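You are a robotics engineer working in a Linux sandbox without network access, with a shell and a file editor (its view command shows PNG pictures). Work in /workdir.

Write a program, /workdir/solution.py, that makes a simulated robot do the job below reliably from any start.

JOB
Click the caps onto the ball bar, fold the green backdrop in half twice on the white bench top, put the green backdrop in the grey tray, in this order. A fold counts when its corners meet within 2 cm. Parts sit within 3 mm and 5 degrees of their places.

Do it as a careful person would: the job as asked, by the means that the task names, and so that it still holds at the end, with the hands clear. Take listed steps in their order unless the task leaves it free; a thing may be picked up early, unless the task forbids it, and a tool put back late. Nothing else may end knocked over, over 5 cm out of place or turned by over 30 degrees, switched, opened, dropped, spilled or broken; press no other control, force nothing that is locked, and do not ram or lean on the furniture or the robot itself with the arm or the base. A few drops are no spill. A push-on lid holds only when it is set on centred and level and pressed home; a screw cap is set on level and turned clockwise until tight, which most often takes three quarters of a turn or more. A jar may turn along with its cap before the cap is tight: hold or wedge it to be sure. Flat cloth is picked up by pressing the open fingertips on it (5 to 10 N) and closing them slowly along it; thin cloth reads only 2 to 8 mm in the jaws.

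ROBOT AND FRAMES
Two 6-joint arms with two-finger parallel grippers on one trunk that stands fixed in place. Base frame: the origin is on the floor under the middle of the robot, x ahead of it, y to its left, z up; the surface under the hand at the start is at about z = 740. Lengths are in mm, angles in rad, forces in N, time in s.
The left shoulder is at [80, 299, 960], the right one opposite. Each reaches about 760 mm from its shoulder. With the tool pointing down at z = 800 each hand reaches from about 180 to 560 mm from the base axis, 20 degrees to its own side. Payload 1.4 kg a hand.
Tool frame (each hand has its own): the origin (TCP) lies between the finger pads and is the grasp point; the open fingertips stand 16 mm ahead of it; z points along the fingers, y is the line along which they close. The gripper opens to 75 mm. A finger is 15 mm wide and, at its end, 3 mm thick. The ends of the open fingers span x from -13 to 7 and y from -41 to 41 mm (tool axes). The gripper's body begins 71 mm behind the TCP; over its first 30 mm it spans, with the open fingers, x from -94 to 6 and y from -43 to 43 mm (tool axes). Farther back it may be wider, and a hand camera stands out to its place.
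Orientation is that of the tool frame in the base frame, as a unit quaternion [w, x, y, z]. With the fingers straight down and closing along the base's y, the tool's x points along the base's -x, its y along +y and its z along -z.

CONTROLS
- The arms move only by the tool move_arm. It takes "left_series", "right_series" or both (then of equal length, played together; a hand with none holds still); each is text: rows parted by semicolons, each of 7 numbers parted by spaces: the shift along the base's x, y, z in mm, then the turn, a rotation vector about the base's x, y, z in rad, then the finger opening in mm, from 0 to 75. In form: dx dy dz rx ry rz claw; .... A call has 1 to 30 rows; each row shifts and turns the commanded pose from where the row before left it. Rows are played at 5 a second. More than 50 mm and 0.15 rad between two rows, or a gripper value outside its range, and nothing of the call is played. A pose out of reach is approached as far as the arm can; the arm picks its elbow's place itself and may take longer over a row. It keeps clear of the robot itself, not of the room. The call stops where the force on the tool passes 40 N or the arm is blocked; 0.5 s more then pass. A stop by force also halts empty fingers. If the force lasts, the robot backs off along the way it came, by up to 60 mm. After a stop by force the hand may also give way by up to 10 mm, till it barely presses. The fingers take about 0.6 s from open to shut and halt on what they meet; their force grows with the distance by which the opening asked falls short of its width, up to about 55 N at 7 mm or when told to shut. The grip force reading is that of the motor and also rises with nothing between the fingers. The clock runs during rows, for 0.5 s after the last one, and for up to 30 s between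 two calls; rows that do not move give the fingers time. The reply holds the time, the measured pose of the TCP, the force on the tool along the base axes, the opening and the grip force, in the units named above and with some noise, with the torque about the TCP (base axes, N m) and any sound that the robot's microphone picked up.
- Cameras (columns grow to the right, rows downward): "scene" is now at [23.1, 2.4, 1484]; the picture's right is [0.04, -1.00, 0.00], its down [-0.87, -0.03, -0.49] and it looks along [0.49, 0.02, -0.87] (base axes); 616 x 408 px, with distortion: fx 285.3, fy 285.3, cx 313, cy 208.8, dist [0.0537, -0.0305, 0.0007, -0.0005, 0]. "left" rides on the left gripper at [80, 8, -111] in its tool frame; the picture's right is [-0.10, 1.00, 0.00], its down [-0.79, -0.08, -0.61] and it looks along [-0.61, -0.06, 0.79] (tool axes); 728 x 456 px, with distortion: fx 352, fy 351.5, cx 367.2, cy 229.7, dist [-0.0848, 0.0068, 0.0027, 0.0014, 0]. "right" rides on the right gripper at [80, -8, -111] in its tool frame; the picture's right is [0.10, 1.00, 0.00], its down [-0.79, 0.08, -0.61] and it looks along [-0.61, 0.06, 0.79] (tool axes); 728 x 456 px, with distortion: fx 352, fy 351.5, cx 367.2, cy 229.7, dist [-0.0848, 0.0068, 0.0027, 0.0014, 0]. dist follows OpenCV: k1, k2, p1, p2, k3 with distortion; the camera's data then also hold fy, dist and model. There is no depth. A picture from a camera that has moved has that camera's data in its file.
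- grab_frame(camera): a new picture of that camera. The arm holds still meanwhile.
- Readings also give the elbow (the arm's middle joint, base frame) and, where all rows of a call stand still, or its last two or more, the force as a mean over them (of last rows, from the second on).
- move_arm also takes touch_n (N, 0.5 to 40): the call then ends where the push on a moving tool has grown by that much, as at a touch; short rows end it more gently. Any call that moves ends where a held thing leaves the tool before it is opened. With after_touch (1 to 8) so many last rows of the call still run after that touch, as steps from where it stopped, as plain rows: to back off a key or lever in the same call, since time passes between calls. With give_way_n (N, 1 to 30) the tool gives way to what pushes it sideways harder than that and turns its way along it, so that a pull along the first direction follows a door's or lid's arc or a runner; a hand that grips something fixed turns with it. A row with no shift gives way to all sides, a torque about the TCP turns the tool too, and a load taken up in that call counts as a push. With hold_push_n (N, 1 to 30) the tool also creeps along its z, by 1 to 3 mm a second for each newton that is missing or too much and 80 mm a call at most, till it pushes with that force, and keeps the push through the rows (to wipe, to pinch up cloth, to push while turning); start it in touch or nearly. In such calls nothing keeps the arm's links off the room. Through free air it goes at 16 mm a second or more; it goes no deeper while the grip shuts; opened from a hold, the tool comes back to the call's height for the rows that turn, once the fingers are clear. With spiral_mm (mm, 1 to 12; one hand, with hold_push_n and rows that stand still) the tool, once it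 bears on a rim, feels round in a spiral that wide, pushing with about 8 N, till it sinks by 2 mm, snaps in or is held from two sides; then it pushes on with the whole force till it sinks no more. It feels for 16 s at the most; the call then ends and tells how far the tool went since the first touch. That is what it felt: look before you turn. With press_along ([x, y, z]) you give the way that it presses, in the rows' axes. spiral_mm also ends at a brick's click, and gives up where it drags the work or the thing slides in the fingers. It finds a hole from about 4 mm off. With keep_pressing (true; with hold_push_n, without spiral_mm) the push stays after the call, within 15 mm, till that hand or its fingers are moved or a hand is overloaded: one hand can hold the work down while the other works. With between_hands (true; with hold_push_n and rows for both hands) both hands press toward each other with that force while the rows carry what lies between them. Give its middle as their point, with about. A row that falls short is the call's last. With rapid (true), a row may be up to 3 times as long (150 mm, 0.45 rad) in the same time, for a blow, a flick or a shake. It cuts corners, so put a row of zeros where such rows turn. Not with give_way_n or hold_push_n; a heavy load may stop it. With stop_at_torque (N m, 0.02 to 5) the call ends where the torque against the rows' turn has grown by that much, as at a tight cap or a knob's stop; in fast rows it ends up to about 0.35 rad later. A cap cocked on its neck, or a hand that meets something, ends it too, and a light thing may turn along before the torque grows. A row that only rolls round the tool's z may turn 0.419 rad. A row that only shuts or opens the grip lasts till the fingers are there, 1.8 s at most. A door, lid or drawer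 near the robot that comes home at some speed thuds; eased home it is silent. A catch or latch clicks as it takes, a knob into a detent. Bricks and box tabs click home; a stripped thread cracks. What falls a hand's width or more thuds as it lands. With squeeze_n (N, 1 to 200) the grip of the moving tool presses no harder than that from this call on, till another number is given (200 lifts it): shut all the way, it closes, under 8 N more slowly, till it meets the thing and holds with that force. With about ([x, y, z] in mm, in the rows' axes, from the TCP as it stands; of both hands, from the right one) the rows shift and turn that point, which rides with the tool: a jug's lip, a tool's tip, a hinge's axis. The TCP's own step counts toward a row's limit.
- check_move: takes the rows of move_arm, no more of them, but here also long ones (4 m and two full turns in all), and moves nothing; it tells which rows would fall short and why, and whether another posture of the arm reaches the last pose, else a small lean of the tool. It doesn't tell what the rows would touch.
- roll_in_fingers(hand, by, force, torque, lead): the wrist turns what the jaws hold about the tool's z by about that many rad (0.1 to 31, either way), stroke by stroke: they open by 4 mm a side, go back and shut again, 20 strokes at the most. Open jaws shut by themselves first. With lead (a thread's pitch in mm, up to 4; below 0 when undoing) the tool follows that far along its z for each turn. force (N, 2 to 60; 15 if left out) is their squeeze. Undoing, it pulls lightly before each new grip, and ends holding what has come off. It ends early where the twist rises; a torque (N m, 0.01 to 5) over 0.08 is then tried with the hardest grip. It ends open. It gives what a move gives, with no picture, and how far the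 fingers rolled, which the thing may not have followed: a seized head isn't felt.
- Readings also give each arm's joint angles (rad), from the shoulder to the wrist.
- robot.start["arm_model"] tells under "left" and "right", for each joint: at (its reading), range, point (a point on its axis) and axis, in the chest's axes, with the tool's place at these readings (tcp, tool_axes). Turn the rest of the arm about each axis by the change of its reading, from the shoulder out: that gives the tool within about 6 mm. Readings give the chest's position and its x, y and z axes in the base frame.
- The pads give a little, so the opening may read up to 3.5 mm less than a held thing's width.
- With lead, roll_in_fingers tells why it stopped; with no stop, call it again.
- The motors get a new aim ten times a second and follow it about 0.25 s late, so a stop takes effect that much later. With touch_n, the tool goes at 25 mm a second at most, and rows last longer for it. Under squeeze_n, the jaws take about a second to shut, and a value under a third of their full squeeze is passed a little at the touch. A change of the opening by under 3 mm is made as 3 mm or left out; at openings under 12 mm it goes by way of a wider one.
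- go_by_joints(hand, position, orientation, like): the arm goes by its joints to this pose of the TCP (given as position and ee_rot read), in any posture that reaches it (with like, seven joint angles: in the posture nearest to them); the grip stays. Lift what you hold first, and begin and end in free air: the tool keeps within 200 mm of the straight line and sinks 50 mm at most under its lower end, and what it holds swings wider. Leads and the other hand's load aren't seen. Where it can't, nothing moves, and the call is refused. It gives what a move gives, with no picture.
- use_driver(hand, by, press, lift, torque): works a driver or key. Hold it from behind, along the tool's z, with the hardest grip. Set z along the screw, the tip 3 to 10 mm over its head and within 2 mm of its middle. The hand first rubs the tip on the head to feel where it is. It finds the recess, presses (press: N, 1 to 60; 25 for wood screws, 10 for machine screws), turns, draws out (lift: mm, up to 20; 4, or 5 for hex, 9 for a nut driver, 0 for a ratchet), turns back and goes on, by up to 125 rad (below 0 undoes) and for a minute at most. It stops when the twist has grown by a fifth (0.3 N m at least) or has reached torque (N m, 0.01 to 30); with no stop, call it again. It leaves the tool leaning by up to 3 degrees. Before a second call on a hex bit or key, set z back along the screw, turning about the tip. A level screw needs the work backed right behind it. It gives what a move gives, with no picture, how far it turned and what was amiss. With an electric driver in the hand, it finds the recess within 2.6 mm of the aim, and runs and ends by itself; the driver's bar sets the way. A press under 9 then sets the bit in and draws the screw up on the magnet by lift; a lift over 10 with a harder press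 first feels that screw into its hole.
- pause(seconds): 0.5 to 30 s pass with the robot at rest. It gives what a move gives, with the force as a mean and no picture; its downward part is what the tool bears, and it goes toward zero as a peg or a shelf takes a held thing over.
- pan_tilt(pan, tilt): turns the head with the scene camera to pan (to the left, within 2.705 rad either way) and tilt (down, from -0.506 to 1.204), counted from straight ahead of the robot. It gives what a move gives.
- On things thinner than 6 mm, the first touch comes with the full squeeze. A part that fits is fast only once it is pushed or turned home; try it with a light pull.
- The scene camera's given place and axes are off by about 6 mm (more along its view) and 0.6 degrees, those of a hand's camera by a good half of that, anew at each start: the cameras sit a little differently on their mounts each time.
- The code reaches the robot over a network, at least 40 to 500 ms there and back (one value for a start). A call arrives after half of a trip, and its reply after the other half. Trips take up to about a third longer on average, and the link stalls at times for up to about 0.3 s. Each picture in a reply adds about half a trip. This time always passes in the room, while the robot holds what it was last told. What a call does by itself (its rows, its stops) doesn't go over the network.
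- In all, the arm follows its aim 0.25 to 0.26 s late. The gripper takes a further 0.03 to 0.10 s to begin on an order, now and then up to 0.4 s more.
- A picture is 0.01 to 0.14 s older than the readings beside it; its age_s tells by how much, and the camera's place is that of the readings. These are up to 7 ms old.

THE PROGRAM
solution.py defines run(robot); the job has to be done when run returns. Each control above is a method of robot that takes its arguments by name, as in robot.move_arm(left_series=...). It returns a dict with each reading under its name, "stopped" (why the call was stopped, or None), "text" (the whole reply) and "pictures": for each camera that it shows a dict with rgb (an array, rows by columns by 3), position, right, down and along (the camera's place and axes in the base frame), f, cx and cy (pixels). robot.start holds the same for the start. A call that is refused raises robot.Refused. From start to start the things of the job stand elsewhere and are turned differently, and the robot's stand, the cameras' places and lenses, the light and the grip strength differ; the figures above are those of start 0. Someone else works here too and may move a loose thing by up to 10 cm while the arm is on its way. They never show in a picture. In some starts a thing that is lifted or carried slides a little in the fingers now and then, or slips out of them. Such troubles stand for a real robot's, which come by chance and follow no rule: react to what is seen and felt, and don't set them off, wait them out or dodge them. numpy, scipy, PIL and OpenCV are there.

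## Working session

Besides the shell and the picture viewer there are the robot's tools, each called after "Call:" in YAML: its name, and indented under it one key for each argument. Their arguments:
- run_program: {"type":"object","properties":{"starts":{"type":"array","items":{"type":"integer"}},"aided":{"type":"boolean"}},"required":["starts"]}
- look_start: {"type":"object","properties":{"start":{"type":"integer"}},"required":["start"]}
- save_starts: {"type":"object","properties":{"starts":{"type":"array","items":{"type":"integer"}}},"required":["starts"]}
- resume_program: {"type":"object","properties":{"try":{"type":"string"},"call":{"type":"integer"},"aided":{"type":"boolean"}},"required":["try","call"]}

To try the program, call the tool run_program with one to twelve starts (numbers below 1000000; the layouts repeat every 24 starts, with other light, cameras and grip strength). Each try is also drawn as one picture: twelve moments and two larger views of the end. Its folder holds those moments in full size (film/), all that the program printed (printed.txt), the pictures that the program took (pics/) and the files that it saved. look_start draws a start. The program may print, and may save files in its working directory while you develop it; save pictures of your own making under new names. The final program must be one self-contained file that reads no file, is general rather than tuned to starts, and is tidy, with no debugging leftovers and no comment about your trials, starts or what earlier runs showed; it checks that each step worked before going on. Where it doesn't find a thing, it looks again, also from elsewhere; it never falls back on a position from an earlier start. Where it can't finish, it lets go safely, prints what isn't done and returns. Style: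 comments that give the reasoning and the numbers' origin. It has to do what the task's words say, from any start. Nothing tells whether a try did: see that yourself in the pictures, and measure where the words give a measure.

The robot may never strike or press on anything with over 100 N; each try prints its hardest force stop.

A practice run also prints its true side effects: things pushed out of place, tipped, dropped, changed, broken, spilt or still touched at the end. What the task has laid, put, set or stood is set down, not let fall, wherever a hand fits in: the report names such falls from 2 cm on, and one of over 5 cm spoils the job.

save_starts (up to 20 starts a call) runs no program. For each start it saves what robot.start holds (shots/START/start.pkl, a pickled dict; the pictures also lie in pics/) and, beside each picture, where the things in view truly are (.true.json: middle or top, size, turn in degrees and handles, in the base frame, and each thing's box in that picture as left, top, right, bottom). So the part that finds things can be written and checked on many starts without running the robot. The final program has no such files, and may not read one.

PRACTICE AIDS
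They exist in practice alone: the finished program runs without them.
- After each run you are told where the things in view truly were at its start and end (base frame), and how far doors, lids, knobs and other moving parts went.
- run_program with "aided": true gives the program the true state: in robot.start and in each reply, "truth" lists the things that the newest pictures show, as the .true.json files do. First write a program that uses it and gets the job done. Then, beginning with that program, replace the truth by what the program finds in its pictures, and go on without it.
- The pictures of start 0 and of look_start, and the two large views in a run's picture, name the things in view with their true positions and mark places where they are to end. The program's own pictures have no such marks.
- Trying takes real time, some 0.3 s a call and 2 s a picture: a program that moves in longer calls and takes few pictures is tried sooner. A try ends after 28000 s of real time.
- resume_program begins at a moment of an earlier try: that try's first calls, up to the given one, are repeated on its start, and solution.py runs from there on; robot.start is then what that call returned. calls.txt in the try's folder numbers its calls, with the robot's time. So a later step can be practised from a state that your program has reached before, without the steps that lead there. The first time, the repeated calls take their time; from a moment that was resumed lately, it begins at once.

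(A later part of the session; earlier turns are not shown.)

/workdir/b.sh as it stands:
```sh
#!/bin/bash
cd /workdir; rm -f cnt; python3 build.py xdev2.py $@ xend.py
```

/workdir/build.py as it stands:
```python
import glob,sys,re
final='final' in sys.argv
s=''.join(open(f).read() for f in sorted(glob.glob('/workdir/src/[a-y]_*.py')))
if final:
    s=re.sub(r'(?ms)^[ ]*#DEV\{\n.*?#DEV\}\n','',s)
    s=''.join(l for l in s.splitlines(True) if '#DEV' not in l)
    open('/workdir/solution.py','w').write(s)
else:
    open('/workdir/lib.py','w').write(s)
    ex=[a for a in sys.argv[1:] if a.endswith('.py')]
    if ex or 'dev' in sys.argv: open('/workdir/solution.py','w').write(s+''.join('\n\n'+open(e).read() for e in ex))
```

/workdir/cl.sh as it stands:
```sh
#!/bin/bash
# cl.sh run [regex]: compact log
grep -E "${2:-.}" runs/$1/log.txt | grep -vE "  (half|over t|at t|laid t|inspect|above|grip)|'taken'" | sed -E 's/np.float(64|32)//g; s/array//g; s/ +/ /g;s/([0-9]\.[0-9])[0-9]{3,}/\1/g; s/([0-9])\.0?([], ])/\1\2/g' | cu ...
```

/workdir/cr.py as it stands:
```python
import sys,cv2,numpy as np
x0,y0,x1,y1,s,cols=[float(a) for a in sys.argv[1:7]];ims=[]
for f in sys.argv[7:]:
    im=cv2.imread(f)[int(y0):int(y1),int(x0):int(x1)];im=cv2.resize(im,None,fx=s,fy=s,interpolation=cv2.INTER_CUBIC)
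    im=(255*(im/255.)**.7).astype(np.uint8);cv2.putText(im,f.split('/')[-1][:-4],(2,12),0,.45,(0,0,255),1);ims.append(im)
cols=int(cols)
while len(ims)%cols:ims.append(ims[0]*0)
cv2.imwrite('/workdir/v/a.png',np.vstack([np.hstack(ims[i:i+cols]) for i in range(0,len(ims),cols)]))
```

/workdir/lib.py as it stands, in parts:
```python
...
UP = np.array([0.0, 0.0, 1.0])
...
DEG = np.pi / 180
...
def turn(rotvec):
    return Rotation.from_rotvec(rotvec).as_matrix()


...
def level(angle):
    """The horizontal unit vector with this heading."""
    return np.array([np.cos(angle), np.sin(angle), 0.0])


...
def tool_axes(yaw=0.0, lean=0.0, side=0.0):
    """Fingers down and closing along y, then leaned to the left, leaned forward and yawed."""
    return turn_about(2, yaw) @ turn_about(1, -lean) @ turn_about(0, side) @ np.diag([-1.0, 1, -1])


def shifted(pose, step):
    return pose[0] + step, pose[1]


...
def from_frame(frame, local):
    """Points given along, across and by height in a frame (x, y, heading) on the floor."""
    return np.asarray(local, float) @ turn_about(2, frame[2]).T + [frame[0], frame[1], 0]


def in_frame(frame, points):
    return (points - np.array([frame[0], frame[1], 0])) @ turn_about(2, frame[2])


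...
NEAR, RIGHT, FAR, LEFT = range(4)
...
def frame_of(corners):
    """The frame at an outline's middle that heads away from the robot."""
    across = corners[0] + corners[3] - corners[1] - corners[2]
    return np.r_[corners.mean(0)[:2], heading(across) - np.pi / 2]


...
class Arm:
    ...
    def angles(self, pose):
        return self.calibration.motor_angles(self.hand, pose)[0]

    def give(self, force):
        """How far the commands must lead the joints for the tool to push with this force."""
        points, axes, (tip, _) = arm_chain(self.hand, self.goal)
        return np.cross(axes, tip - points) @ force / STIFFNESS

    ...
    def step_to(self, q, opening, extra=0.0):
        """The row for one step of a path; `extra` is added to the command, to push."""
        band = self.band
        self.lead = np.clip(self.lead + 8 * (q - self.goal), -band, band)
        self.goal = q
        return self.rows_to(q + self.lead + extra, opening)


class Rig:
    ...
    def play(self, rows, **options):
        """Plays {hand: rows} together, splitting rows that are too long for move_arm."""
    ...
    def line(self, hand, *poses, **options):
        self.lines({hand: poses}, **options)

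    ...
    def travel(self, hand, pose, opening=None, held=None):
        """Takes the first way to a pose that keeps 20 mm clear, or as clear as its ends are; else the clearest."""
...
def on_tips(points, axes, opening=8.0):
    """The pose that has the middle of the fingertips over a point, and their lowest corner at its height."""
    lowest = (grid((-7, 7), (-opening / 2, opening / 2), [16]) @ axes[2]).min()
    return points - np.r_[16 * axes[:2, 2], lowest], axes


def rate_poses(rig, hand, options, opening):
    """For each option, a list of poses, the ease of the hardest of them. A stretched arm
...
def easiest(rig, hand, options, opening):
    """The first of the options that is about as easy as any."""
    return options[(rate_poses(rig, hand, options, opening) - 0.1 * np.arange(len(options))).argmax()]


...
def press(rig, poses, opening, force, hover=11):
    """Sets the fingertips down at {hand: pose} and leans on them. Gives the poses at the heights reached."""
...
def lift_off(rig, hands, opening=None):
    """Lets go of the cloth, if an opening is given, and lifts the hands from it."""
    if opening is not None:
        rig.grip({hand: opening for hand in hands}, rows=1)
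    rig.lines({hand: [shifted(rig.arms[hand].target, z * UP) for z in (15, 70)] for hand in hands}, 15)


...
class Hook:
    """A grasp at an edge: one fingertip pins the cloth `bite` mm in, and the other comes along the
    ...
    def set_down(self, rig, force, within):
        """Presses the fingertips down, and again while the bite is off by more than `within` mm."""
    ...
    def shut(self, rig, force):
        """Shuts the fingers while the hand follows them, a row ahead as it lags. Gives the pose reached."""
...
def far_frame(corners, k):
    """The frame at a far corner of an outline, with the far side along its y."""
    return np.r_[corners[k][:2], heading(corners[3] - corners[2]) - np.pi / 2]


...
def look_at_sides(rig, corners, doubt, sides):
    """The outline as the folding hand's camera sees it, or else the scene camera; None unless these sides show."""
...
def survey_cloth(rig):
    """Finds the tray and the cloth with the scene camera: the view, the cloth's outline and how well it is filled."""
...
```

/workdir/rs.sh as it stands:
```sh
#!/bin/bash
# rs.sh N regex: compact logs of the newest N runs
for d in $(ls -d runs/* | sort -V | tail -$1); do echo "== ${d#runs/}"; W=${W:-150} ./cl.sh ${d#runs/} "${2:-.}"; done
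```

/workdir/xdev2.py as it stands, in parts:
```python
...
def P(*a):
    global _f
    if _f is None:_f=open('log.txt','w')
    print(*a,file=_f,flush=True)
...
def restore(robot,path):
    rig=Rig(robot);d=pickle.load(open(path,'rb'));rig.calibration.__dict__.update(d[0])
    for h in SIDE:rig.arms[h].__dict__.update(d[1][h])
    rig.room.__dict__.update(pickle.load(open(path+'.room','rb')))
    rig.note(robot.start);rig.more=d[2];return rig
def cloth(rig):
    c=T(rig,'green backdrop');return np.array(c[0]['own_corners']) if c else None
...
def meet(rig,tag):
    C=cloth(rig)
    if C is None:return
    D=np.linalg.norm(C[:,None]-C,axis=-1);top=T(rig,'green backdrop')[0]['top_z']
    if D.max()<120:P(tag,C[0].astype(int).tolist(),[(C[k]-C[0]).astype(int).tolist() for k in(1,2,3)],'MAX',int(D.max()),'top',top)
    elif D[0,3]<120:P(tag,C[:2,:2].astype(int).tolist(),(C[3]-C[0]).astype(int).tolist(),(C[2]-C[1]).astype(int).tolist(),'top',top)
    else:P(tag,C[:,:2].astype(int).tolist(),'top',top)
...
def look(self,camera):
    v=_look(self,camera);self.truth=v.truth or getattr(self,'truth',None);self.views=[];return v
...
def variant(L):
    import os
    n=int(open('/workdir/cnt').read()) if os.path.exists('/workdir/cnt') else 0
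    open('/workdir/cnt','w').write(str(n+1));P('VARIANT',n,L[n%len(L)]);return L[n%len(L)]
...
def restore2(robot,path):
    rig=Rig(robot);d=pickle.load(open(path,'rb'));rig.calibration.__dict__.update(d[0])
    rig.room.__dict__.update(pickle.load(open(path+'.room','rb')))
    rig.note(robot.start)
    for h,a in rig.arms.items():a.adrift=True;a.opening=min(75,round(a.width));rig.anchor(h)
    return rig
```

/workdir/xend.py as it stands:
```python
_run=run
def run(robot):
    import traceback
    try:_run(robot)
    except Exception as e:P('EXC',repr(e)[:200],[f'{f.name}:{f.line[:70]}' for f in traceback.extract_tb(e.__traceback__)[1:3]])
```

```bash
cd /workdir && ./rs.sh 2 "start|EXC|clear"; sed -n 42,148p src/b_vision.py; sed -n 355,479p src/b_vision.py; python3 cr.py 190 20 540 260 1.0 4 $(for d in $(ls -d runs/* | sort -V | tail -2); do ls $d/pics/*right.png | sort -t/ -k4 -n | tail -4; done)
```

```text
== 166_start8
VARIANT 0 155_start8/state2.pkl
start [570, -367, 745] [[-6, -26, 7], [-7, 11, 4], [-1, -2, 2]] MAX 37 top 778.0
== 167_start1
VARIANT 1 155_start1/state2.pkl
start [527, -294, 745] [[-8, -18, 8], [-9, 3, 6], [-1, -2, 2]] MAX 21 top 788.0
class View:
    """One picture with its lens model and the best estimate of the camera's pose."""

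    def __init__(self, camera, picture):
        self.camera = camera
        self.rgb = np.asarray(picture["rgb"])
        self.focal = np.array([picture["f"], picture.get("fy", picture["f"])], float)
        self.centre = np.array([picture["cx"], picture["cy"]], float)
        self.dist = np.array(picture.get("dist", np.zeros(5)), float)
        u, _, v = np.linalg.svd(np.array([picture[k] for k in ("right", "down", "along")], float).T)
        self.read_pose = (np.array(picture["position"], float), u @ v)
        self.pose = self.read_pose
        self.hidden = np.zeros(self.rgb.shape[:2], bool)
        r, g, b = cv2.split(cv2.GaussianBlur(self.rgb.astype(np.float32) / 255, (0, 0), 0.8))
        # Each field is high inside the kind of thing it is named for.
        self.field = {"red": r - np.maximum(g, b), "green": g - np.maximum(r, b),
                      "dark": -np.maximum(r, np.maximum(g, b)), "white": np.minimum(r, np.minimum(g, b))}
        # Ratios do not change with the light; the 0.1 keeps grain in black things out.
        self.red = self.field["red"] > 0.3 * (r + 0.1)
        self.green = self.field["green"] > 0.14 * (g + 0.1)

    def flat(self, points, pose=None):
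        """Undistorted image coordinates (x / z, y / z) of points in space."""
        position, axes = self.pose if pose is None else pose
        local = (points - position) @ axes
        return local[..., :2] / np.maximum(local[..., 2:], 1.0)

    def distort(self, flat):
        k1, k2, p1, p2, k3 = self.dist
        x, y = np.moveaxis(flat, -1, 0)
        r = np.minimum(x * x + y * y, 2.0)  # the polynomial folds back outside the picture
        gain = 1 + r * (k1 + r * (k2 + r * k3))
        skew = np.minimum(1, 2.0 / (x * x + y * y + 1e-9))
        bent = np.stack([x * gain + skew * (2 * p1 * x * y + p2 * (3 * x * x + y * y)),
                         y * gain + skew * (2 * p2 * x * y + p1 * (x * x + 3 * y * y))], -1)
        return np.clip(bent * self.focal + self.centre, -5000, 5000)

    def pixels(self, points, pose=None):
        return self.distort(self.flat(points, pose))

    def on_plane(self, pixels, z):
        """Where the rays through these pixels meet the level z."""
        pixels = np.asarray(pixels, float)
        flat = (pixels - self.centre) / self.focal
        for _ in range(8):
            flat = flat + (pixels - self.distort(flat)) / self.focal
        ray = np.concatenate([flat, np.ones_like(flat[..., :1])], -1) @ self.pose[1].T
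        return self.pose[0] + ray * (z - self.pose[0][2]) / np.minimum(ray[..., 2:], -0.02)

    @staticmethod
    def sample(image, pixels, outside):
        """The image's values at the nearest pixels."""
        x, y = np.moveaxis(np.rint(pixels).astype(int), -1, 0)
        inside = (x >= 0) & (y >= 0) & (x < image.shape[1]) & (y < image.shape[0])
        return np.where(inside, image[y * inside, x * inside], outside)

    def sees(self, points):
        return ~self.sample(self.hidden, self.pixels(points), True)

    def cover(self, bodies, pose=None, grow=0):
        """The mask of the pixels that these convex bodies (clouds of points) cover."""
        mask = np.zeros(self.hidden.shape, np.uint8)
        for body in bodies:
            rim = self.outline(body, pose, gap=6, whole=True)[1]
            if len(rim):
                cv2.fillPoly(mask, [np.rint(rim).astype(np.int32)], 1)
        return grown(mask, grow)

    def outline(self, body, pose=None, gap=4, whole=False):
        """Points along a convex body's silhouette, with their pixels and outward normals."""
        pose = self.pose if pose is None else pose
        depth = (body - pose[0]) @ pose[1][:, 2]
        body, depth = body[depth > 10], depth[depth > 10]
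        if len(body) < 3:
            return np.zeros((0, 3)), np.zeros((0, 2)), np.zeros((0, 2))
        flat = self.flat(body, pose)
        hull = cv2.convexHull(flat.astype(np.float32), returnPoints=False)[:, 0]
        a, b = hull, np.roll(hull, -1)
        run = np.r_[0, np.cumsum(np.linalg.norm(flat[b] - flat[a], axis=1))]
        spots = np.linspace(0, run[-1], int(min(run[-1] * self.focal[0] / gap, 500)) + 8, endpoint=False)
        if whole:
            spots = np.union1d(spots, run[:-1])
        k = np.clip(np.searchsorted(run, spots, "right") - 1, 0, len(a) - 1)
        a, b, t = a[k], b[k], (spots - run[k]) / (run[k + 1] - run[k] + 1e-12)
        t = t * depth[a] / (t * depth[a] + (1 - t) * depth[b])
        points = body[a] + t[:, None] * (body[b] - body[a])
        here = self.flat(points, pose)
        pixels = self.distort(here)
        tangent = unit(self.distort(here + 1e-3 * unit(flat[b] - flat[a])) - pixels)
        return points, pixels, tangent[:, ::-1] * [1, -1]

    def find_edges(self, kind, pixels, normals, reach, hidden):
        """The steepest fall of a field along each normal: its pixel, and the fall over 2 px."""
        if not len(pixels):
            return pixels, np.zeros(0)
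        steps = np.arange(-reach - 1.5, reach + 1.6, 0.5)
        spots = (pixels[:, None] + steps[:, None] * normals[:, None]).astype(np.float32)
        profile = cv2.remap(self.field[kind], spots[..., 0], spots[..., 1], cv2.INTER_LINEAR,
                            borderMode=cv2.BORDER_REPLICATE)
        blind = self.sample(hidden, spots, True)
        fall = np.where(blind[:, :-4] | blind[:, 4:], 0, profile[:, :-4] - profile[:, 4:])
        k, rows = fall[:, 1:-1].argmax(1) + 1, np.arange(len(fall))
        before, peak, after = fall[rows, k - 1], fall[rows, k], fall[rows, k + 1]
        is_peak = (np.minimum(before, after) > 0) & (peak >= np.maximum(before, after))
        offset = steps[k + 2] + is_peak * 0.25 * (before - after) / np.minimum(before - 2 * peak + after, -1e-6)
        return pixels + offset[:, None] * normals, peak * is_peak

NEAR, RIGHT, FAR, LEFT = range(4)
TRAY_HALF, TRAY_FLOOR, TRAY_RIM = np.array([145.0, 125.0]), BENCH_Z + 4, BENCH_Z + 25


def raised(points, z=CLOTH_Z):
    points = np.asarray(points, float)[..., :2]
    return np.concatenate([points, np.full_like(points[..., :1], z)], -1)


def rectangle(frame, depth, width):
    return from_frame(frame, [[x * depth / 2, y * width / 2, CLOTH_Z] for x, y in ((-1, 1), (-1, -1), (1, -1), (1, 1))])


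def frame_of(corners):
    """The frame at an outline's middle that heads away from the robot."""
    across = corners[0] + corners[3] - corners[1] - corners[2]
    return np.r_[corners.mean(0)[:2], heading(across) - np.pi / 2]


def size_of(corners):
    """An outline's depth (near to far) and width (left to right)."""
    sides = np.linalg.norm(corners - np.roll(corners, -1, 0), axis=1)
    return np.array([sides[RIGHT] + sides[LEFT], sides[NEAR] + sides[FAR]]) / 2


def find_cloth(view, on_bench, z=CLOTH_Z):
    """The smallest rectangle round the largest green patch on the bench, and the share of it that
    the patch fills. None unless all of the patch is in view."""
    patches = cv2.findContours((view.green & ~view.hidden).astype(np.uint8), cv2.RETR_EXTERNAL, cv2.CHAIN_APPROX_NONE)[0]
    blind = grown(np.pad(view.hidden[1:-1, 1:-1], 1, constant_values=True), 2)
    for pixels in sorted(patches, key=cv2.contourArea, reverse=True)[:4]:
        points = view.on_plane(pixels[:, 0], z)
        flat = points[:, :2].astype(np.float32)
        if on_bench(points.mean(0)) < 0 or cv2.contourArea(flat) < 70 ** 2:
            continue
        if view.sample(blind, pixels[:, 0], True).any():
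            return None
        middle, size, angle = cv2.minAreaRect(flat)
        quarters = round(angle / 90)
        depth, width = size[::-1] if quarters % 2 else size
        return rectangle([*middle, (angle - 90 * quarters) * DEG], depth, width), cv2.contourArea(flat) / (depth * width)
    return None


def fit_line(points, scale):
    """A robust line through 2D points: a point on it, its direction and the share that fits."""
    middle, along = np.median(points, 0), unit(np.median(points[len(points) // 2:], 0) - np.median(points[:len(points) // 2], 0))
    for width in (3 * scale, scale, scale):
        weight = 1 / (1 + ((points - middle) @ [-along[1], along[0]] / width) ** 2)
        middle = weight @ points / weight.sum()
        along = np.linalg.svd((points - middle) * np.sqrt(weight)[:, None], full_matrices=False)[2][0]
    return middle, along, np.mean(np.abs((points - middle) @ [-along[1], along[0]]) < scale)


def find_border(view, points, inward, reach):
    """Looks for the cloth's border within `reach` px of a row of points. Gives where it is, and which were found."""
    pixels = view.pixels(points)
    normals = unit(view.pixels(points + np.cross(inward, UP)) - pixels)[:, ::-1] * [1, -1]
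    normals *= -np.sign(((view.pixels(points + inward) - pixels) * normals).sum(1))[:, None]
    found, strength = view.find_edges("green", pixels, normals, reach, view.hidden)
    good = (strength > 0.035) & view.sample(view.green, found - 3 * normals, False) \
        & (view.sample(view.field["white"], found + 3 * normals, 0) > 0.2)  # bench or tray, not an arm, beyond it
    return view.on_plane(found[good], points[0, 2])[:, :2], good


def crossing(first, second):
    """Where two 2D lines, each a point and a direction, meet."""
    return first[0] + first[1] * np.linalg.solve(np.c_[first[1], -second[1]], second[0] - first[0])[0]


def find_corner(view, corners, k, doubt, span=70.0):
    """Where corner k of the flat cloth shows, from the last `span` mm of its two sides; None if it does not."""
    corners = raised(corners)
    corner, ways = corners[k], [unit(corners[(k + d) % 4] - corners[k]) for d in (1, -1)]
    pixel_size = np.linalg.norm(corner - view.pose[0]) / view.focal[0]
    for reach in (np.clip(doubt / pixel_size, 3, 40), 3):
        lines = []
        for way, other in (ways, ways[::-1]):
            points = corner + np.linspace(max(6, 2.5 * pixel_size), span, 20)[:, None] * way
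            found, good = find_border(view, points, unit(other - (other @ way) * way), reach)
            if good.sum() < 9 or not good[:8].any():
                return None
            middle, along, share = fit_line(found, 0.4 + 0.5 * pixel_size)
            if (share < 0.7 and reach == 3) or abs(along @ way[:2]) < 0.95:
                return None
            lines.append((middle, along * np.sign(along @ way[:2])))
        corner, ways = raised(crossing(*lines)), [raised(along, 0) for _, along in lines]
    return corner


def fit_outline(view, corners, doubt, z=CLOTH_Z + 2):
    """Moves each side of an outline to the cloth's border within `doubt` mm of it.

    Gives the new corners and the set of the sides that were seen.
    """
    for reach in (doubt, 8):
        lines, seen = [], set()
        for k in range(4):
            start, end = raised(corners[[k, (k + 1) % 4]], z)
            way = unit(end - start)
            pixel_size = np.linalg.norm((start + end) / 2 - view.pose[0]) / view.focal[0]
            points = np.linspace(start + 8 * way, end - 8 * way, int(np.linalg.norm(end - start) / 4))
            found, good = find_border(view, points, np.cross(UP, way), max(reach / pixel_size, 3))
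            lines.append((start[:2], way[:2]))
            if good.sum() >= 14:
                middle, along, share = fit_line(found, 2 + 0.5 * pixel_size)
                if share > 0.6 and abs(along @ way[:2]) > 0.94:
                    lines[k] = middle, along
                    seen.add(k)
        corners = raised([crossing(lines[k - 1], lines[k]) for k in range(4)])
    return corners, seen


def lies_at(view, corners, margin=10):
    """Whether, as far as a view shows, there is cloth just inside each side of an outline and none just outside."""
    for k in range(4):
        start, end = corners[[k, (k + 1) % 4]]
        points, inward = np.linspace(start, end, 24)[2:-2], margin * np.cross(UP, unit(end - start))
        for sign in (1, -1):
            spots = points + sign * inward
            shown = view.sees(spots) & (view.sample(view.field["dark"], view.pixels(spots), 0) < -0.25)
            if np.sum(shown & (view.sample(view.green, view.pixels(spots), False) != (sign > 0))) > max(3, 0.4 * shown.sum()):
                return False
    return True
```

View /workdir/v/a.png

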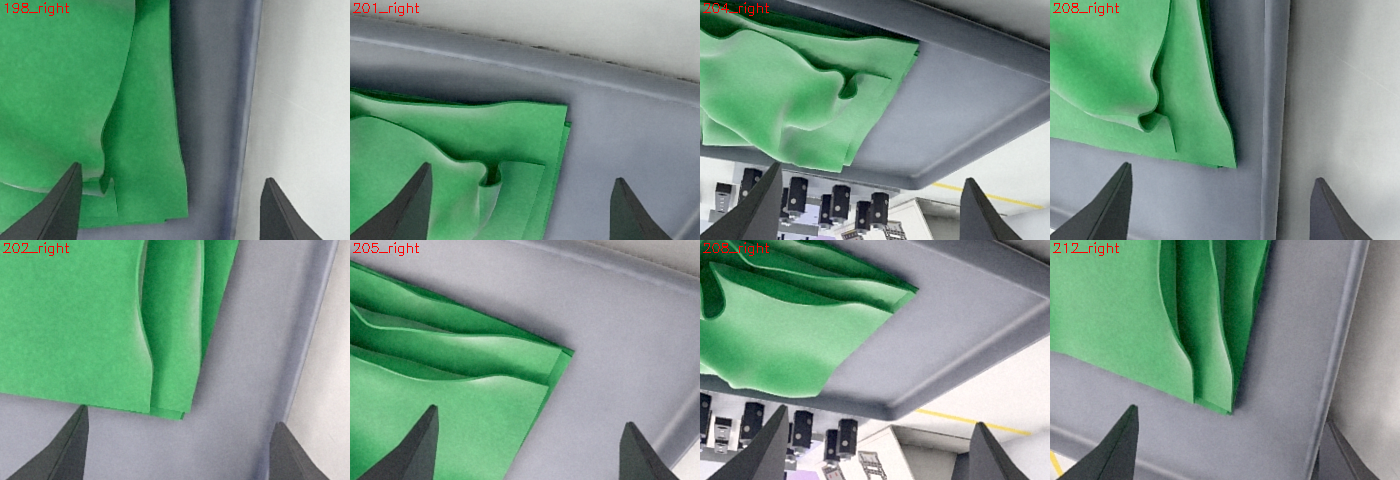

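```bash
cd /workdir && cat > x77.py <<'E'
def square(rig,corners,inset,reach,F,tilt,shots=1):
    h='right';arm=rig.arms[h];C=cloth(rig);end=far_frame(corners,3);end[2]=frame_of(corners)[2];left=level(end[2]+np.pi/2)
    L=in_frame(end,C);goal=min(L[[0,2,3],1].max()-5,np.median(L[[0,2,3],1]));need=goal-L[1,1]
    floor=C[0,2]-1;pin_y=max(L[[0,2,3],1].max()-6,L[1,1]+3);w0=pin_y-L[1,1]+reach
    P('local',L[:,:2].round().tolist(),'need',need,'w0',w0)
    def pose(w,lean):
        axes=turn(-tilt*DEG*np.cross(left,UP))@tool_axes(end[2],lean)
        return on_tips(from_frame(end,[L[1,0]-inset,pin_y-w/2,floor+5]),axes,w)
    leans=np.arange(0,42,3)*DEG;lean=leans[(rate_poses(rig,h,[[pose(w0,l)] for l in leans],w0)-leans).argmax()]
    rig.travel(h,shifted(pose(w0,lean),60*UP),w0)
    sink=press(rig,{h:pose(w0,lean)},w0,F)[h][0]-pose(w0,lean)[0];rig.look(h);meet(rig,f'pressed L{lean/DEG:.0f}')
    push=arm.give(-F*UP)
    for part in np.array_split(np.linspace(w0,w0-need,int(need/4)+2)[1:],2):
        rig.play({h:[arm.step_to(arm.angles(shifted(pose(w,lean),sink)),w,push) for w in part]});rig.look(h);meet(rig,f'drag {arm.width}')
    lift_off(rig,[h]);rig.look(h);meet(rig,'end')
def run(robot):
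    path,inset,reach,F,tilt=variant(VAR)
    rig=restore2(robot,'/workdir/runs/'+path)
    view,corners,fill=survey_cloth(rig);meet(rig,'start')
    square(rig,corners,inset,reach,F,tilt)
E
cat > xv.py <<'E'
VAR=[('155_start8/state2.pkl',18,20,5,2),('155_start1/state2.pkl',18,20,5,2),('155_start4/state3.pkl',18,20,5,2)]
E
./b.sh xv.py x77.py
```

```text
(no output)
```

Call:
resume_program:
  try: "161_start8"
  call: 154
  aided: true

```text
start 8: the program ran to its end; ended at 325 s after 20 calls; force stops 0; side effects: none; picture: runs/168_start8/film.png
truly, at the start (base frame, mm): sphere cap middle [396.0, 356.0, 759.0], turned -61.0 degrees; sphere cap middle [517.0, 349.0, 759.0], turned 155.0 degrees; sphere cap middle [564.0, 278.0, 759.0], turned 156.0 degrees; sphere cap middle [723.0, 272.0, 759.0], turned 1.0 degrees; green backdrop middle [544.0, -51.0, 741.0], its own corners [[375.0, 124.0, 741.0], [408.0, -254.0, 741.0], [714.0, -226.0, 741.0], [679.0, 150.0, 742.0]], 99% lying open; white bench top top [648.0, -395.0, 740.0], turned -90.0 degrees; tray top [537.0, -461.0, 744.0], turned -85.0 degrees; ball bar middle [533.0, 190.0, 771.0], turned -90.0 degrees
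truly, at the end (base frame, mm): sphere cap middle [396.0, 356.0, 759.0], turned -61.0 degrees; sphere cap middle [517.0, 349.0, 759.0], turned 155.0 degrees; sphere cap middle [564.0, 278.0, 759.0], turned 156.0 degrees; sphere cap middle [723.0, 272.0, 759.0], turned 1.0 degrees; green backdrop middle [510.0, -459.0, 749.0], its own corners [[565.0, -356.0, 745.0], [556.0, -380.0, 755.0], [558.0, -348.0, 745.0], [567.0, -356.0, 748.0]], 26% lying open; white bench top top [648.0, -395.0, 740.0], turned -90.0 degrees; tray top [537.0, -461.0, 744.0], turned -85.0 degrees; grey tray middle [537.0, -461.0, 752.0], turned -85.0 degrees; hexagon post middle [617.0, -646.0, 776.0], turned -90.0 degrees; hexagon post middle [675.0, -646.0, 776.0], turned -90.0 degrees; post holder middle [588.0, -675.0, 747.0], turned -90.0 degrees; hexagon post middle [559.0, -704.0, 776.0], turned -90.0 degrees; hexagon post middle [501.0, -704.0, 776.0], turned -90.0 degrees; ball bar middle [533.0, 190.0, 771.0], turned -90.0 degrees; red reject bin middle [110.0, 561.0, 1010.0], turned 0.0 degrees; short cage bar middle [526.0, -812.0, 748.0], turned -90.0 degrees
```

Call:
resume_program:
  try: "162_start1"
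  call: 157
  aided: true

```text
start 1: the program ran to its end; ended at 321 s after 20 calls; force stops 0; side effects: none; picture: runs/169_start1/film.png
truly, at the start (base frame, mm): sphere cap middle [388.0, 440.0, 759.0], turned -104.0 degrees; sphere cap middle [473.0, 442.0, 759.0], turned -176.0 degrees; sphere cap middle [641.0, 232.0, 759.0], turned 90.0 degrees; sphere cap middle [644.0, 425.0, 759.0], turned -149.0 degrees; green backdrop middle [479.0, 13.0, 741.0], its own corners [[302.0, 180.0, 741.0], [352.0, -196.0, 741.0], [657.0, -154.0, 741.0], [604.0, 221.0, 742.0]], 99% lying open; white bench top top [548.0, -295.0, 740.0], turned -90.0 degrees; tray top [464.0, -370.0, 744.0], turned -88.0 degrees; ball bar middle [433.0, 290.0, 771.0], turned -90.0 degrees; grey tray middle [464.0, -370.0, 752.0], turned -88.0 degrees
truly, at the end (base frame, mm): sphere cap middle [388.0, 440.0, 759.0], turned -104.0 degrees; sphere cap middle [473.0, 442.0, 759.0], turned -176.0 degrees; sphere cap middle [641.0, 232.0, 759.0], turned 90.0 degrees; sphere cap middle [644.0, 425.0, 759.0], turned -149.0 degrees; green backdrop middle [443.0, -375.0, 750.0], its own corners [[522.0, -288.0, 745.0], [516.0, -302.0, 756.0], [514.0, -283.0, 748.0], [523.0, -289.0, 748.0]], 25% lying open; white bench top top [548.0, -295.0, 740.0], turned -90.0 degrees; tray top [464.0, -370.0, 744.0], turned -88.0 degrees; grey tray middle [464.0, -370.0, 752.0], turned -88.0 degrees; hexagon post middle [517.0, -546.0, 776.0], turned -90.0 degrees; hexagon post middle [575.0, -546.0, 776.0], turned -90.0 degrees; post holder middle [488.0, -575.0, 747.0], turned -90.0 degrees; hexagon post middle [575.0, -604.0, 776.0], turned -90.0 degrees; hexagon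 post middle [401.0, -604.0, 776.0], turned -90.0 degrees; ball bar middle [433.0, 290.0, 771.0], turned -90.0 degrees; short cage bar middle [426.0, -712.0, 748.0], turned -90.0 degrees
```

Call:
resume_program:
  try: "155_start4"
  call: 145
  aided: true

```text
start 4: the program ran to its end; ended at 262 s after 16 calls; force stops 0; side effects: none; picture: runs/170_start4/film.png
truly, at the start (base frame, mm): sphere cap middle [381.0, 436.0, 759.0], turned -113.0 degrees; sphere cap middle [459.0, 395.0, 759.0], turned 19.0 degrees; sphere cap middle [662.0, 305.0, 759.0], turned 58.0 degrees; sphere cap middle [773.0, 303.0, 759.0], turned 151.0 degrees; green backdrop middle [551.0, 37.0, 741.0], its own corners [[384.0, 213.0, 741.0], [413.0, -165.0, 741.0], [720.0, -139.0, 741.0], [687.0, 237.0, 742.0]], 99% lying open; white bench top top [598.0, -295.0, 740.0], turned -90.0 degrees; tray top [534.0, -341.0, 744.0], turned -90.0 degrees; ball bar middle [483.0, 290.0, 771.0], turned -90.0 degrees
truly, at the end (base frame, mm): sphere cap middle [381.0, 436.0, 759.0], turned -113.0 degrees; sphere cap middle [459.0, 395.0, 759.0], turned 19.0 degrees; sphere cap middle [662.0, 305.0, 759.0], turned 58.0 degrees; sphere cap middle [773.0, 303.0, 759.0], turned 151.0 degrees; green backdrop middle [448.0, -20.0, 745.0], its own corners [[524.0, 66.0, 741.0], [525.0, 62.0, 756.0], [525.0, 72.0, 744.0], [525.0, 65.0, 743.0]], 26% lying open; ball bar middle [483.0, 290.0, 771.0], turned -90.0 degrees; grey tray middle [534.0, -341.0, 752.0], turned -90.0 degrees
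```

```bash
cd /workdir && ./rs.sh 3 "start|EXC|local|press|drag|end|REPLY"; python3 cr.py 220 50 500 230 1.25 4 $(for d in $(ls -d runs/* | sort -V | tail -3); do ls $d/pics/*right.png | sort -t/ -k4 -n | tail -4; done)
```

```text
== 168_start8
VARIANT 0 ('155_start8/state2.pkl', 18, 20, 5, 2)
start [570, -367, 745] [[-6, -26, 7], [-7, 11, 4], [-1, -2, 2]] MAX 37 top 778.0
local [[2, -8], [-8, -33], [-3, 4], [1, -9]] need 24.8 w0 50.7
 press right [-3.5 0.4 -2.7] [0.1 0.5 0 ] 8.6
pressed L3 [569, -367, 745] [[-7, -27, 5], [-7, 11, 0], [0, -2, 3]] MAX 38 top 778.0
drag 34.8 [567, -365, 747] [[-7, -27, 8], [-5, 0, 2], [0, -5, 4]] MAX 29 top 777.0
drag 24.6 [567, -369, 745] [[-8, -20, 13], [-4, -2, 2], [-1, -2, 7]] MAX 25 top 777.0
end [565, -356, 745] [[-9, -24, 10], [-7, 8, 0], [2, 0, 3]] MAX 33 top 776.0
== 169_start1
VARIANT 1 ('155_start1/state2.pkl', 18, 20, 5, 2)
start [527, -294, 745] [[-8, -18, 8], [-9, 3, 6], [-1, -2, 2]] MAX 21 top 788.0
local [[4, 3], [-2, -15], [-5, 6], [4, 1]] need 15.8 w0 34.8
 press right [1.4 2 1.5] [ 0.1 -0.3 0 ] 8.9
pressed L0 [526, -294, 745] [[-8, -18, 4], [-8, 3, 1], [-1, -2, 1]] MAX 21 top 789.0
drag 25.9 [523, -295, 745] [[-5, -14, 9], [-6, 0, 1], [1, -4, 2]] MAX 17 top 789.0
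drag 17.6 [521, -297, 745] [[-5, -10, 12], [-5, -2, 1], [-1, -6, 5]] MAX 16 top 789.0
end [522, -288, 745] [[-6, -14, 11], [-8, 5, 3], [1, -1, 3]] MAX 20 top 789.0
== 170_start4
VARIANT 2 ('155_start4/state3.pkl', 18, 20, 5, 2)
start [523, 65, 741] [[1, -12, 10], [0, 6, 6], [0, -4, 2]] MAX 18 top 768.0
local [[-4, -7], [-2, -19], [-4, -1], [-4, -11]] need 11.9 w0 31.8
 press right [-2.2 0.4 -1.9] [-0.3 0.5 0.2] 8.6
pressed L33 [523, 65, 741] [[0, -13, 13], [0, 6, 1], [0, -4, 1]] MAX 22 top 768.0
drag 23.8 [523, 65, 741] [[-4, -6, 16], [0, 3, 5], [2, -2, 2]] MAX 17 top 763.0
drag 19.9 [524, 64, 741] [[-5, -5, 20], [0, 2, 6], [1, -1, 3]] MAX 21 top 763.0
end [524, 66, 741] [[1, -4, 15], [1, 6, 3], [1, -1, 2]] MAX 15 top 763.0
```

View /workdir/v/a.png

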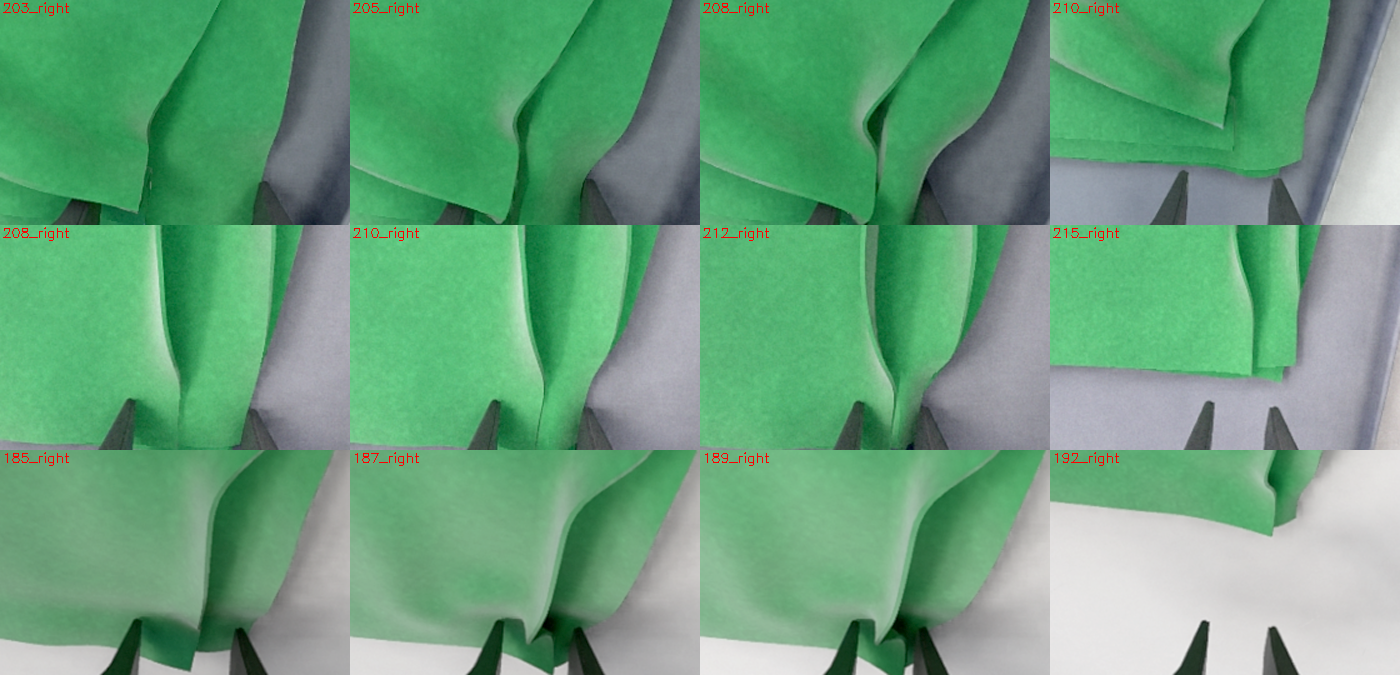

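```bash
cd /workdir
cat > x78.py <<'E'
RES={4:'155_start4/state3.pkl',1:'155_start1/state2.pkl',8:'155_start8/state2.pkl'}
def run(robot):
    S,bite,t,cap,F,side=variant(VAR)
    rig=restore(robot,'/workdir/runs/'+RES[S]);room=rig.room;h='right'
    view,corners,fill=survey_cloth(rig);meet(rig,'start')
    mk=lambda c:Hook((c[1]+c[2])/2,level(frame_of(c)[2]+np.pi/2),5*DEG,bite,12,t,cap*DEG)
    rig.travel(h,shifted(mk(corners).pose(),80*UP),bite+12);corners=look_at_sides(rig,corners,20,{RIGHT});yaw=frame_of(corners)[2]
    hook=mk(corners);hook.set_down(rig,F,3);rig.look(h);meet(rig,'pressed')
    pose=hook.shut(rig,F);rig.look(h);meet(rig,f'shut {rig.arms[h].width}')
    x,y,_=in_frame(room.tray,hook.pin);lane=x/2
    for k,(along,z,s) in enumerate([(y-3,20,side/2),(y-40,80,side),(162,90,side),(92,110,side),(12,100,side),(-48,40,side),(-75,12,side/3)]):
        if k>1 and along>y-50:continue
        p=from_frame(room.tray,[lane+(x-lane)*np.clip((along-92)/(y-92),0,1),along,741+z])
        opts=[[on_tips(p,tool_axes(room.tray[2]+a*DEG,l*DEG,s*DEG))] for a in (0,) for l in (5,15,25,35)]
        po=easiest(rig,h,opts,20)[0];P(k,p,rate_poses(rig,h,opts,20),rig.arms[h].angles(po)/DEG)
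        rig.line(h,po,step=15)
        if k in(0,1,4):rig.look(h);meet(rig,f'up {rig.arms[h].width}')
    lift_off(rig,[h],26);rig.look(h);meet(rig,'end')
E
cat > xv.py <<'E'
VAR=[(4,40,4.5,12,14,-35),(1,40,4.5,12,14,-35),(8,40,4.5,12,14,-35)]
E
./b.sh xv.py x78.py
```

```text
(no output)
```

Call:
resume_program:
  try: "155_start4"
  call: 145
  aided: true

```text
start 4: the program ran to its end; ended at 283 s after 26 calls; force stops 0; side effects: none; picture: runs/171_start4/film.png
truly, at the start (base frame, mm): sphere cap middle [381.0, 436.0, 759.0], turned -113.0 degrees; sphere cap middle [459.0, 395.0, 759.0], turned 19.0 degrees; sphere cap middle [662.0, 305.0, 759.0], turned 58.0 degrees; sphere cap middle [773.0, 303.0, 759.0], turned 151.0 degrees; green backdrop middle [551.0, 37.0, 741.0], its own corners [[384.0, 213.0, 741.0], [413.0, -165.0, 741.0], [720.0, -139.0, 741.0], [687.0, 237.0, 742.0]], 99% lying open; white bench top top [598.0, -295.0, 740.0], turned -90.0 degrees; tray top [534.0, -341.0, 744.0], turned -90.0 degrees; ball bar middle [483.0, 290.0, 771.0], turned -90.0 degrees
truly, at the end (base frame, mm): sphere cap middle [381.0, 436.0, 759.0], turned -113.0 degrees; sphere cap middle [459.0, 395.0, 759.0], turned 19.0 degrees; sphere cap middle [662.0, 305.0, 759.0], turned 58.0 degrees; sphere cap middle [773.0, 303.0, 759.0], turned 151.0 degrees; green backdrop middle [478.0, -342.0, 749.0], its own corners [[532.0, -232.0, 745.0], [536.0, -258.0, 755.0], [527.0, -232.0, 751.0], [533.0, -238.0, 748.0]], 25% lying open; white bench top top [598.0, -295.0, 740.0], turned -90.0 degrees; tray top [534.0, -341.0, 744.0], turned -90.0 degrees; grey tray middle [534.0, -341.0, 752.0], turned -90.0 degrees; hexagon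 post middle [509.0, -546.0, 776.0], turned -90.0 degrees; hexagon post middle [451.0, -546.0, 776.0], turned -90.0 degrees; hexagon post middle [567.0, -546.0, 776.0], turned -90.0 degrees; post holder middle [538.0, -575.0, 747.0], turned -90.0 degrees; hexagon post middle [625.0, -546.0, 776.0], turned -90.0 degrees; hexagon post middle [509.0, -604.0, 776.0], turned -90.0 degrees; hexagon post middle [451.0, -604.0, 776.0], turned -90.0 degrees; hexagon post middle [567.0, -604.0, 776.0], turned -90.0 degrees
```

Call:
resume_program:
  try: "155_start1"
  call: 128
  aided: true

```text
start 1: the program ran to its end; ended at 292 s after 25 calls; force stops 0; side effects: none; picture: runs/172_start1/film.png
truly, at the start (base frame, mm): sphere cap middle [388.0, 440.0, 759.0], turned -104.0 degrees; sphere cap middle [473.0, 442.0, 759.0], turned -176.0 degrees; sphere cap middle [641.0, 232.0, 759.0], turned 90.0 degrees; sphere cap middle [644.0, 425.0, 759.0], turned -149.0 degrees; green backdrop middle [479.0, 13.0, 741.0], its own corners [[302.0, 180.0, 741.0], [352.0, -196.0, 741.0], [657.0, -154.0, 741.0], [604.0, 221.0, 742.0]], 99% lying open; white bench top top [548.0, -295.0, 740.0], turned -90.0 degrees; tray top [464.0, -370.0, 744.0], turned -88.0 degrees; ball bar middle [433.0, 290.0, 771.0], turned -90.0 degrees; grey tray middle [464.0, -370.0, 752.0], turned -88.0 degrees
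truly, at the end (base frame, mm): sphere cap middle [388.0, 440.0, 759.0], turned -104.0 degrees; sphere cap middle [473.0, 442.0, 759.0], turned -176.0 degrees; sphere cap middle [641.0, 232.0, 759.0], turned 90.0 degrees; sphere cap middle [644.0, 425.0, 759.0], turned -149.0 degrees; green backdrop middle [431.0, -383.0, 749.0], its own corners [[488.0, -274.0, 745.0], [482.0, -290.0, 752.0], [480.0, -280.0, 751.0], [487.0, -279.0, 748.0]], 25% lying open; white bench top top [548.0, -295.0, 740.0], turned -90.0 degrees; tray top [464.0, -370.0, 744.0], turned -88.0 degrees; grey tray middle [464.0, -370.0, 752.0], turned -88.0 degrees; hexagon post middle [459.0, -546.0, 776.0], turned -90.0 degrees; hexagon post middle [401.0, -546.0, 776.0], turned -90.0 degrees; hexagon post middle [517.0, -546.0, 776.0], turned -90.0 degrees; post holder middle [488.0, -575.0, 747.0], turned -90.0 degrees; hexagon post middle [459.0, -604.0, 776.0], turned -90.0 degrees; hexagon post middle [401.0, -604.0, 776.0], turned -90.0 degrees; hexagon post middle [575.0, -546.0, 776.0], turned -90.0 degrees; hexagon post middle [517.0, -604.0, 776.0], turned -90.0 degrees
```

Call:
resume_program:
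  try: "155_start8"
  call: 126
  aided: true

```text
start 8: the program ran to its end; ended at 299 s after 25 calls; force stops 0; side effects: none; picture: runs/173_start8/film.png
truly, at the start (base frame, mm): sphere cap middle [396.0, 356.0, 759.0], turned -61.0 degrees; sphere cap middle [517.0, 349.0, 759.0], turned 155.0 degrees; sphere cap middle [564.0, 278.0, 759.0], turned 156.0 degrees; sphere cap middle [723.0, 272.0, 759.0], turned 1.0 degrees; green backdrop middle [544.0, -51.0, 741.0], its own corners [[375.0, 124.0, 741.0], [408.0, -254.0, 741.0], [714.0, -226.0, 741.0], [679.0, 150.0, 742.0]], 99% lying open; white bench top top [648.0, -395.0, 740.0], turned -90.0 degrees; tray top [537.0, -461.0, 744.0], turned -85.0 degrees; ball bar middle [533.0, 190.0, 771.0], turned -90.0 degrees
truly, at the end (base frame, mm): sphere cap middle [396.0, 356.0, 759.0], turned -61.0 degrees; sphere cap middle [517.0, 349.0, 759.0], turned 155.0 degrees; sphere cap middle [564.0, 278.0, 759.0], turned 156.0 degrees; sphere cap middle [723.0, 272.0, 759.0], turned 1.0 degrees; green backdrop middle [503.0, -468.0, 749.0], its own corners [[550.0, -357.0, 745.0], [551.0, -375.0, 755.0], [542.0, -354.0, 751.0], [550.0, -361.0, 747.0]], 25% lying open; white bench top top [648.0, -395.0, 740.0], turned -90.0 degrees; tray top [537.0, -461.0, 744.0], turned -85.0 degrees; grey tray middle [537.0, -461.0, 752.0], turned -85.0 degrees; hexagon post middle [501.0, -646.0, 776.0], turned -90.0 degrees; hexagon post middle [559.0, -646.0, 776.0], turned -90.0 degrees; hexagon post middle [617.0, -646.0, 776.0], turned -90.0 degrees; post holder middle [588.0, -675.0, 747.0], turned -90.0 degrees; hexagon post middle [501.0, -704.0, 776.0], turned -90.0 degrees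; hexagon post middle [559.0, -704.0, 776.0], turned -90.0 degrees; hexagon post middle [675.0, -646.0, 776.0], turned -90.0 degrees; hexagon post middle [617.0, -704.0, 776.0], turned -90.0 degrees
```

```bash
cd /workdir && ./rs.sh 3 "start|EXC|press|shut|up|end|REPLY|^[16] "; python3 cr.py 170 20 550 260 0.75 5 $(for d in $(ls -d runs/* | sort -V | tail -3); do ls $d/pics/*right.png | sort -t/ -k4 -n | tail -6 | sed -n '1,3p;5,6p'; done)
```

```text
== 171_start4
start [523, 65, 741] [[1, -12, 10], [0, 6, 6], [0, -4, 2]] MAX 18 top 768.0
 press right [-1.8 0.3 2.6] [-0.4 0.3 0.4] 19.0
pressed [523, 65, 741] [[1, -12, 10], [0, 6, 6], [0, -4, 2]] MAX 18 top 765.0
 REPLY 257.8 ['stopped in row 6 (right hand): the held thing left the tool; the commanded pose is now the measured one']
shut 3.6 [501, 77, 741] [[0, -21, 10], [-4, 4, 7], [0, -3, 2]] MAX 25 top 771.0
up 3.4 [499, 81, 741] [[1, -21, 11], [-4, 4, 7], [0, -4, 2]] MAX 25 top 796.0
1 [ 451.3 -120.9 821 ] [-34 -0.1 10 10 ] [ 35.6 55.9 61.3 71.3 131 46.5]
up 3.4 [517, 6, 741] [[1, -20, 10], [-5, 4, 5], [0, -4, 2]] MAX 25 top 856.0
up 3.4 [540, -220, 754] [[1, -20, 2], [-5, 0, 8], [-1, -4, 0]] MAX 21 top 867.0
6 [ 488.4 -414.7 753 ] [10 10 10 10] [-10 57.1 70 50.3 99.8 -8.9]
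end [532, -232, 745] [[4, -26, 10], [-5, 0, 6], [1, -6, 3]] MAX 28 top 772.0
== 172_start1
start [502, 74, 741] [[-11, -11, 9], [-7, 0, 4], [-1, -4, 2]] MAX 17 top 768.0
 press right [-2.1 0.3 2.7] [-0.5 0.3 -0 ] 19.7
pressed [502, 74, 741] [[-11, -10, 9], [-7, 0, 4], [-1, -4, 2]] MAX 17 top 769.0
shut 3.8 [484, 77, 741] [[-9, -12, 8], [-7, -1, 4], [0, -3, 2]] MAX 17 top 771.0
up 3.5 [470, 83, 741] [[-9, -12, 9], [-7, -1, 4], [0, -3, 2]] MAX 17 top 785.0
1 [ 410.4 -109.5 821 ] [ 2.5 10 10 10 ] [ 40.3 53.4 65.6 73.3 125.7 47.1]
up 3.5 [472, 15, 741] [[-8, -12, 8], [-7, -1, 4], [0, -3, 2]] MAX 16 top 842.0
up 3.5 [492, -248, 749] [[-9, -14, 3], [-9, -3, 1], [-1, -4, 0]] MAX 16 top 868.0
6 [ 437.8 -447.1 753 ] [10 10 10 10] [-14.5 43.7 95 31.9 99.8 -17.5]
end [488, -274, 745] [[-6, -16, 7], [-8, -6, 6], [-1, -5, 3]] MAX 18 top 783.0
== 173_start8
start [550, -13, 741] [[-3, -10, 10], [-2, 8, 3], [0, -3, 2]] MAX 19 top 770.0
 press right [-1.9 -0.9 -1.8] [-0.6 0.6 0.2] 18.6
pressed [550, -13, 741] [[-3, -10, 10], [-2, 8, 3], [0, -3, 2]] MAX 19 top 770.0
shut 3.5 [526, -6, 741] [[-2, -14, 10], [-4, 8, 4], [0, -3, 2]] MAX 22 top 770.0
up 3.2 [512, 9, 741] [[-2, -15, 10], [-5, 6, 4], [0, -3, 2]] MAX 22 top 788.0
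1 [ 463.3 -190.4 821 ] [10 10 10 10] [ 27.2 54 64.7 67.5 122.9 29.3]
up 3.2 [508, -62, 741] [[-1, -15, 10], [-6, 7, 4], [1, -3, 2]] MAX 23 top 846.0
up 3.2 [553, -338, 756] [[-1, -16, 0], [-6, 0, 10], [0, -2, 0]] MAX 19 top 863.0
6 [ 515.2 -537.4 753 ] [10 10 10 10] [-23.5 62.8 57.2 45.7 96.8 -26.3]
end [550, -357, 745] [[1, -18, 10], [-8, 3, 6], [0, -4, 2]] MAX 23 top 776.0
```

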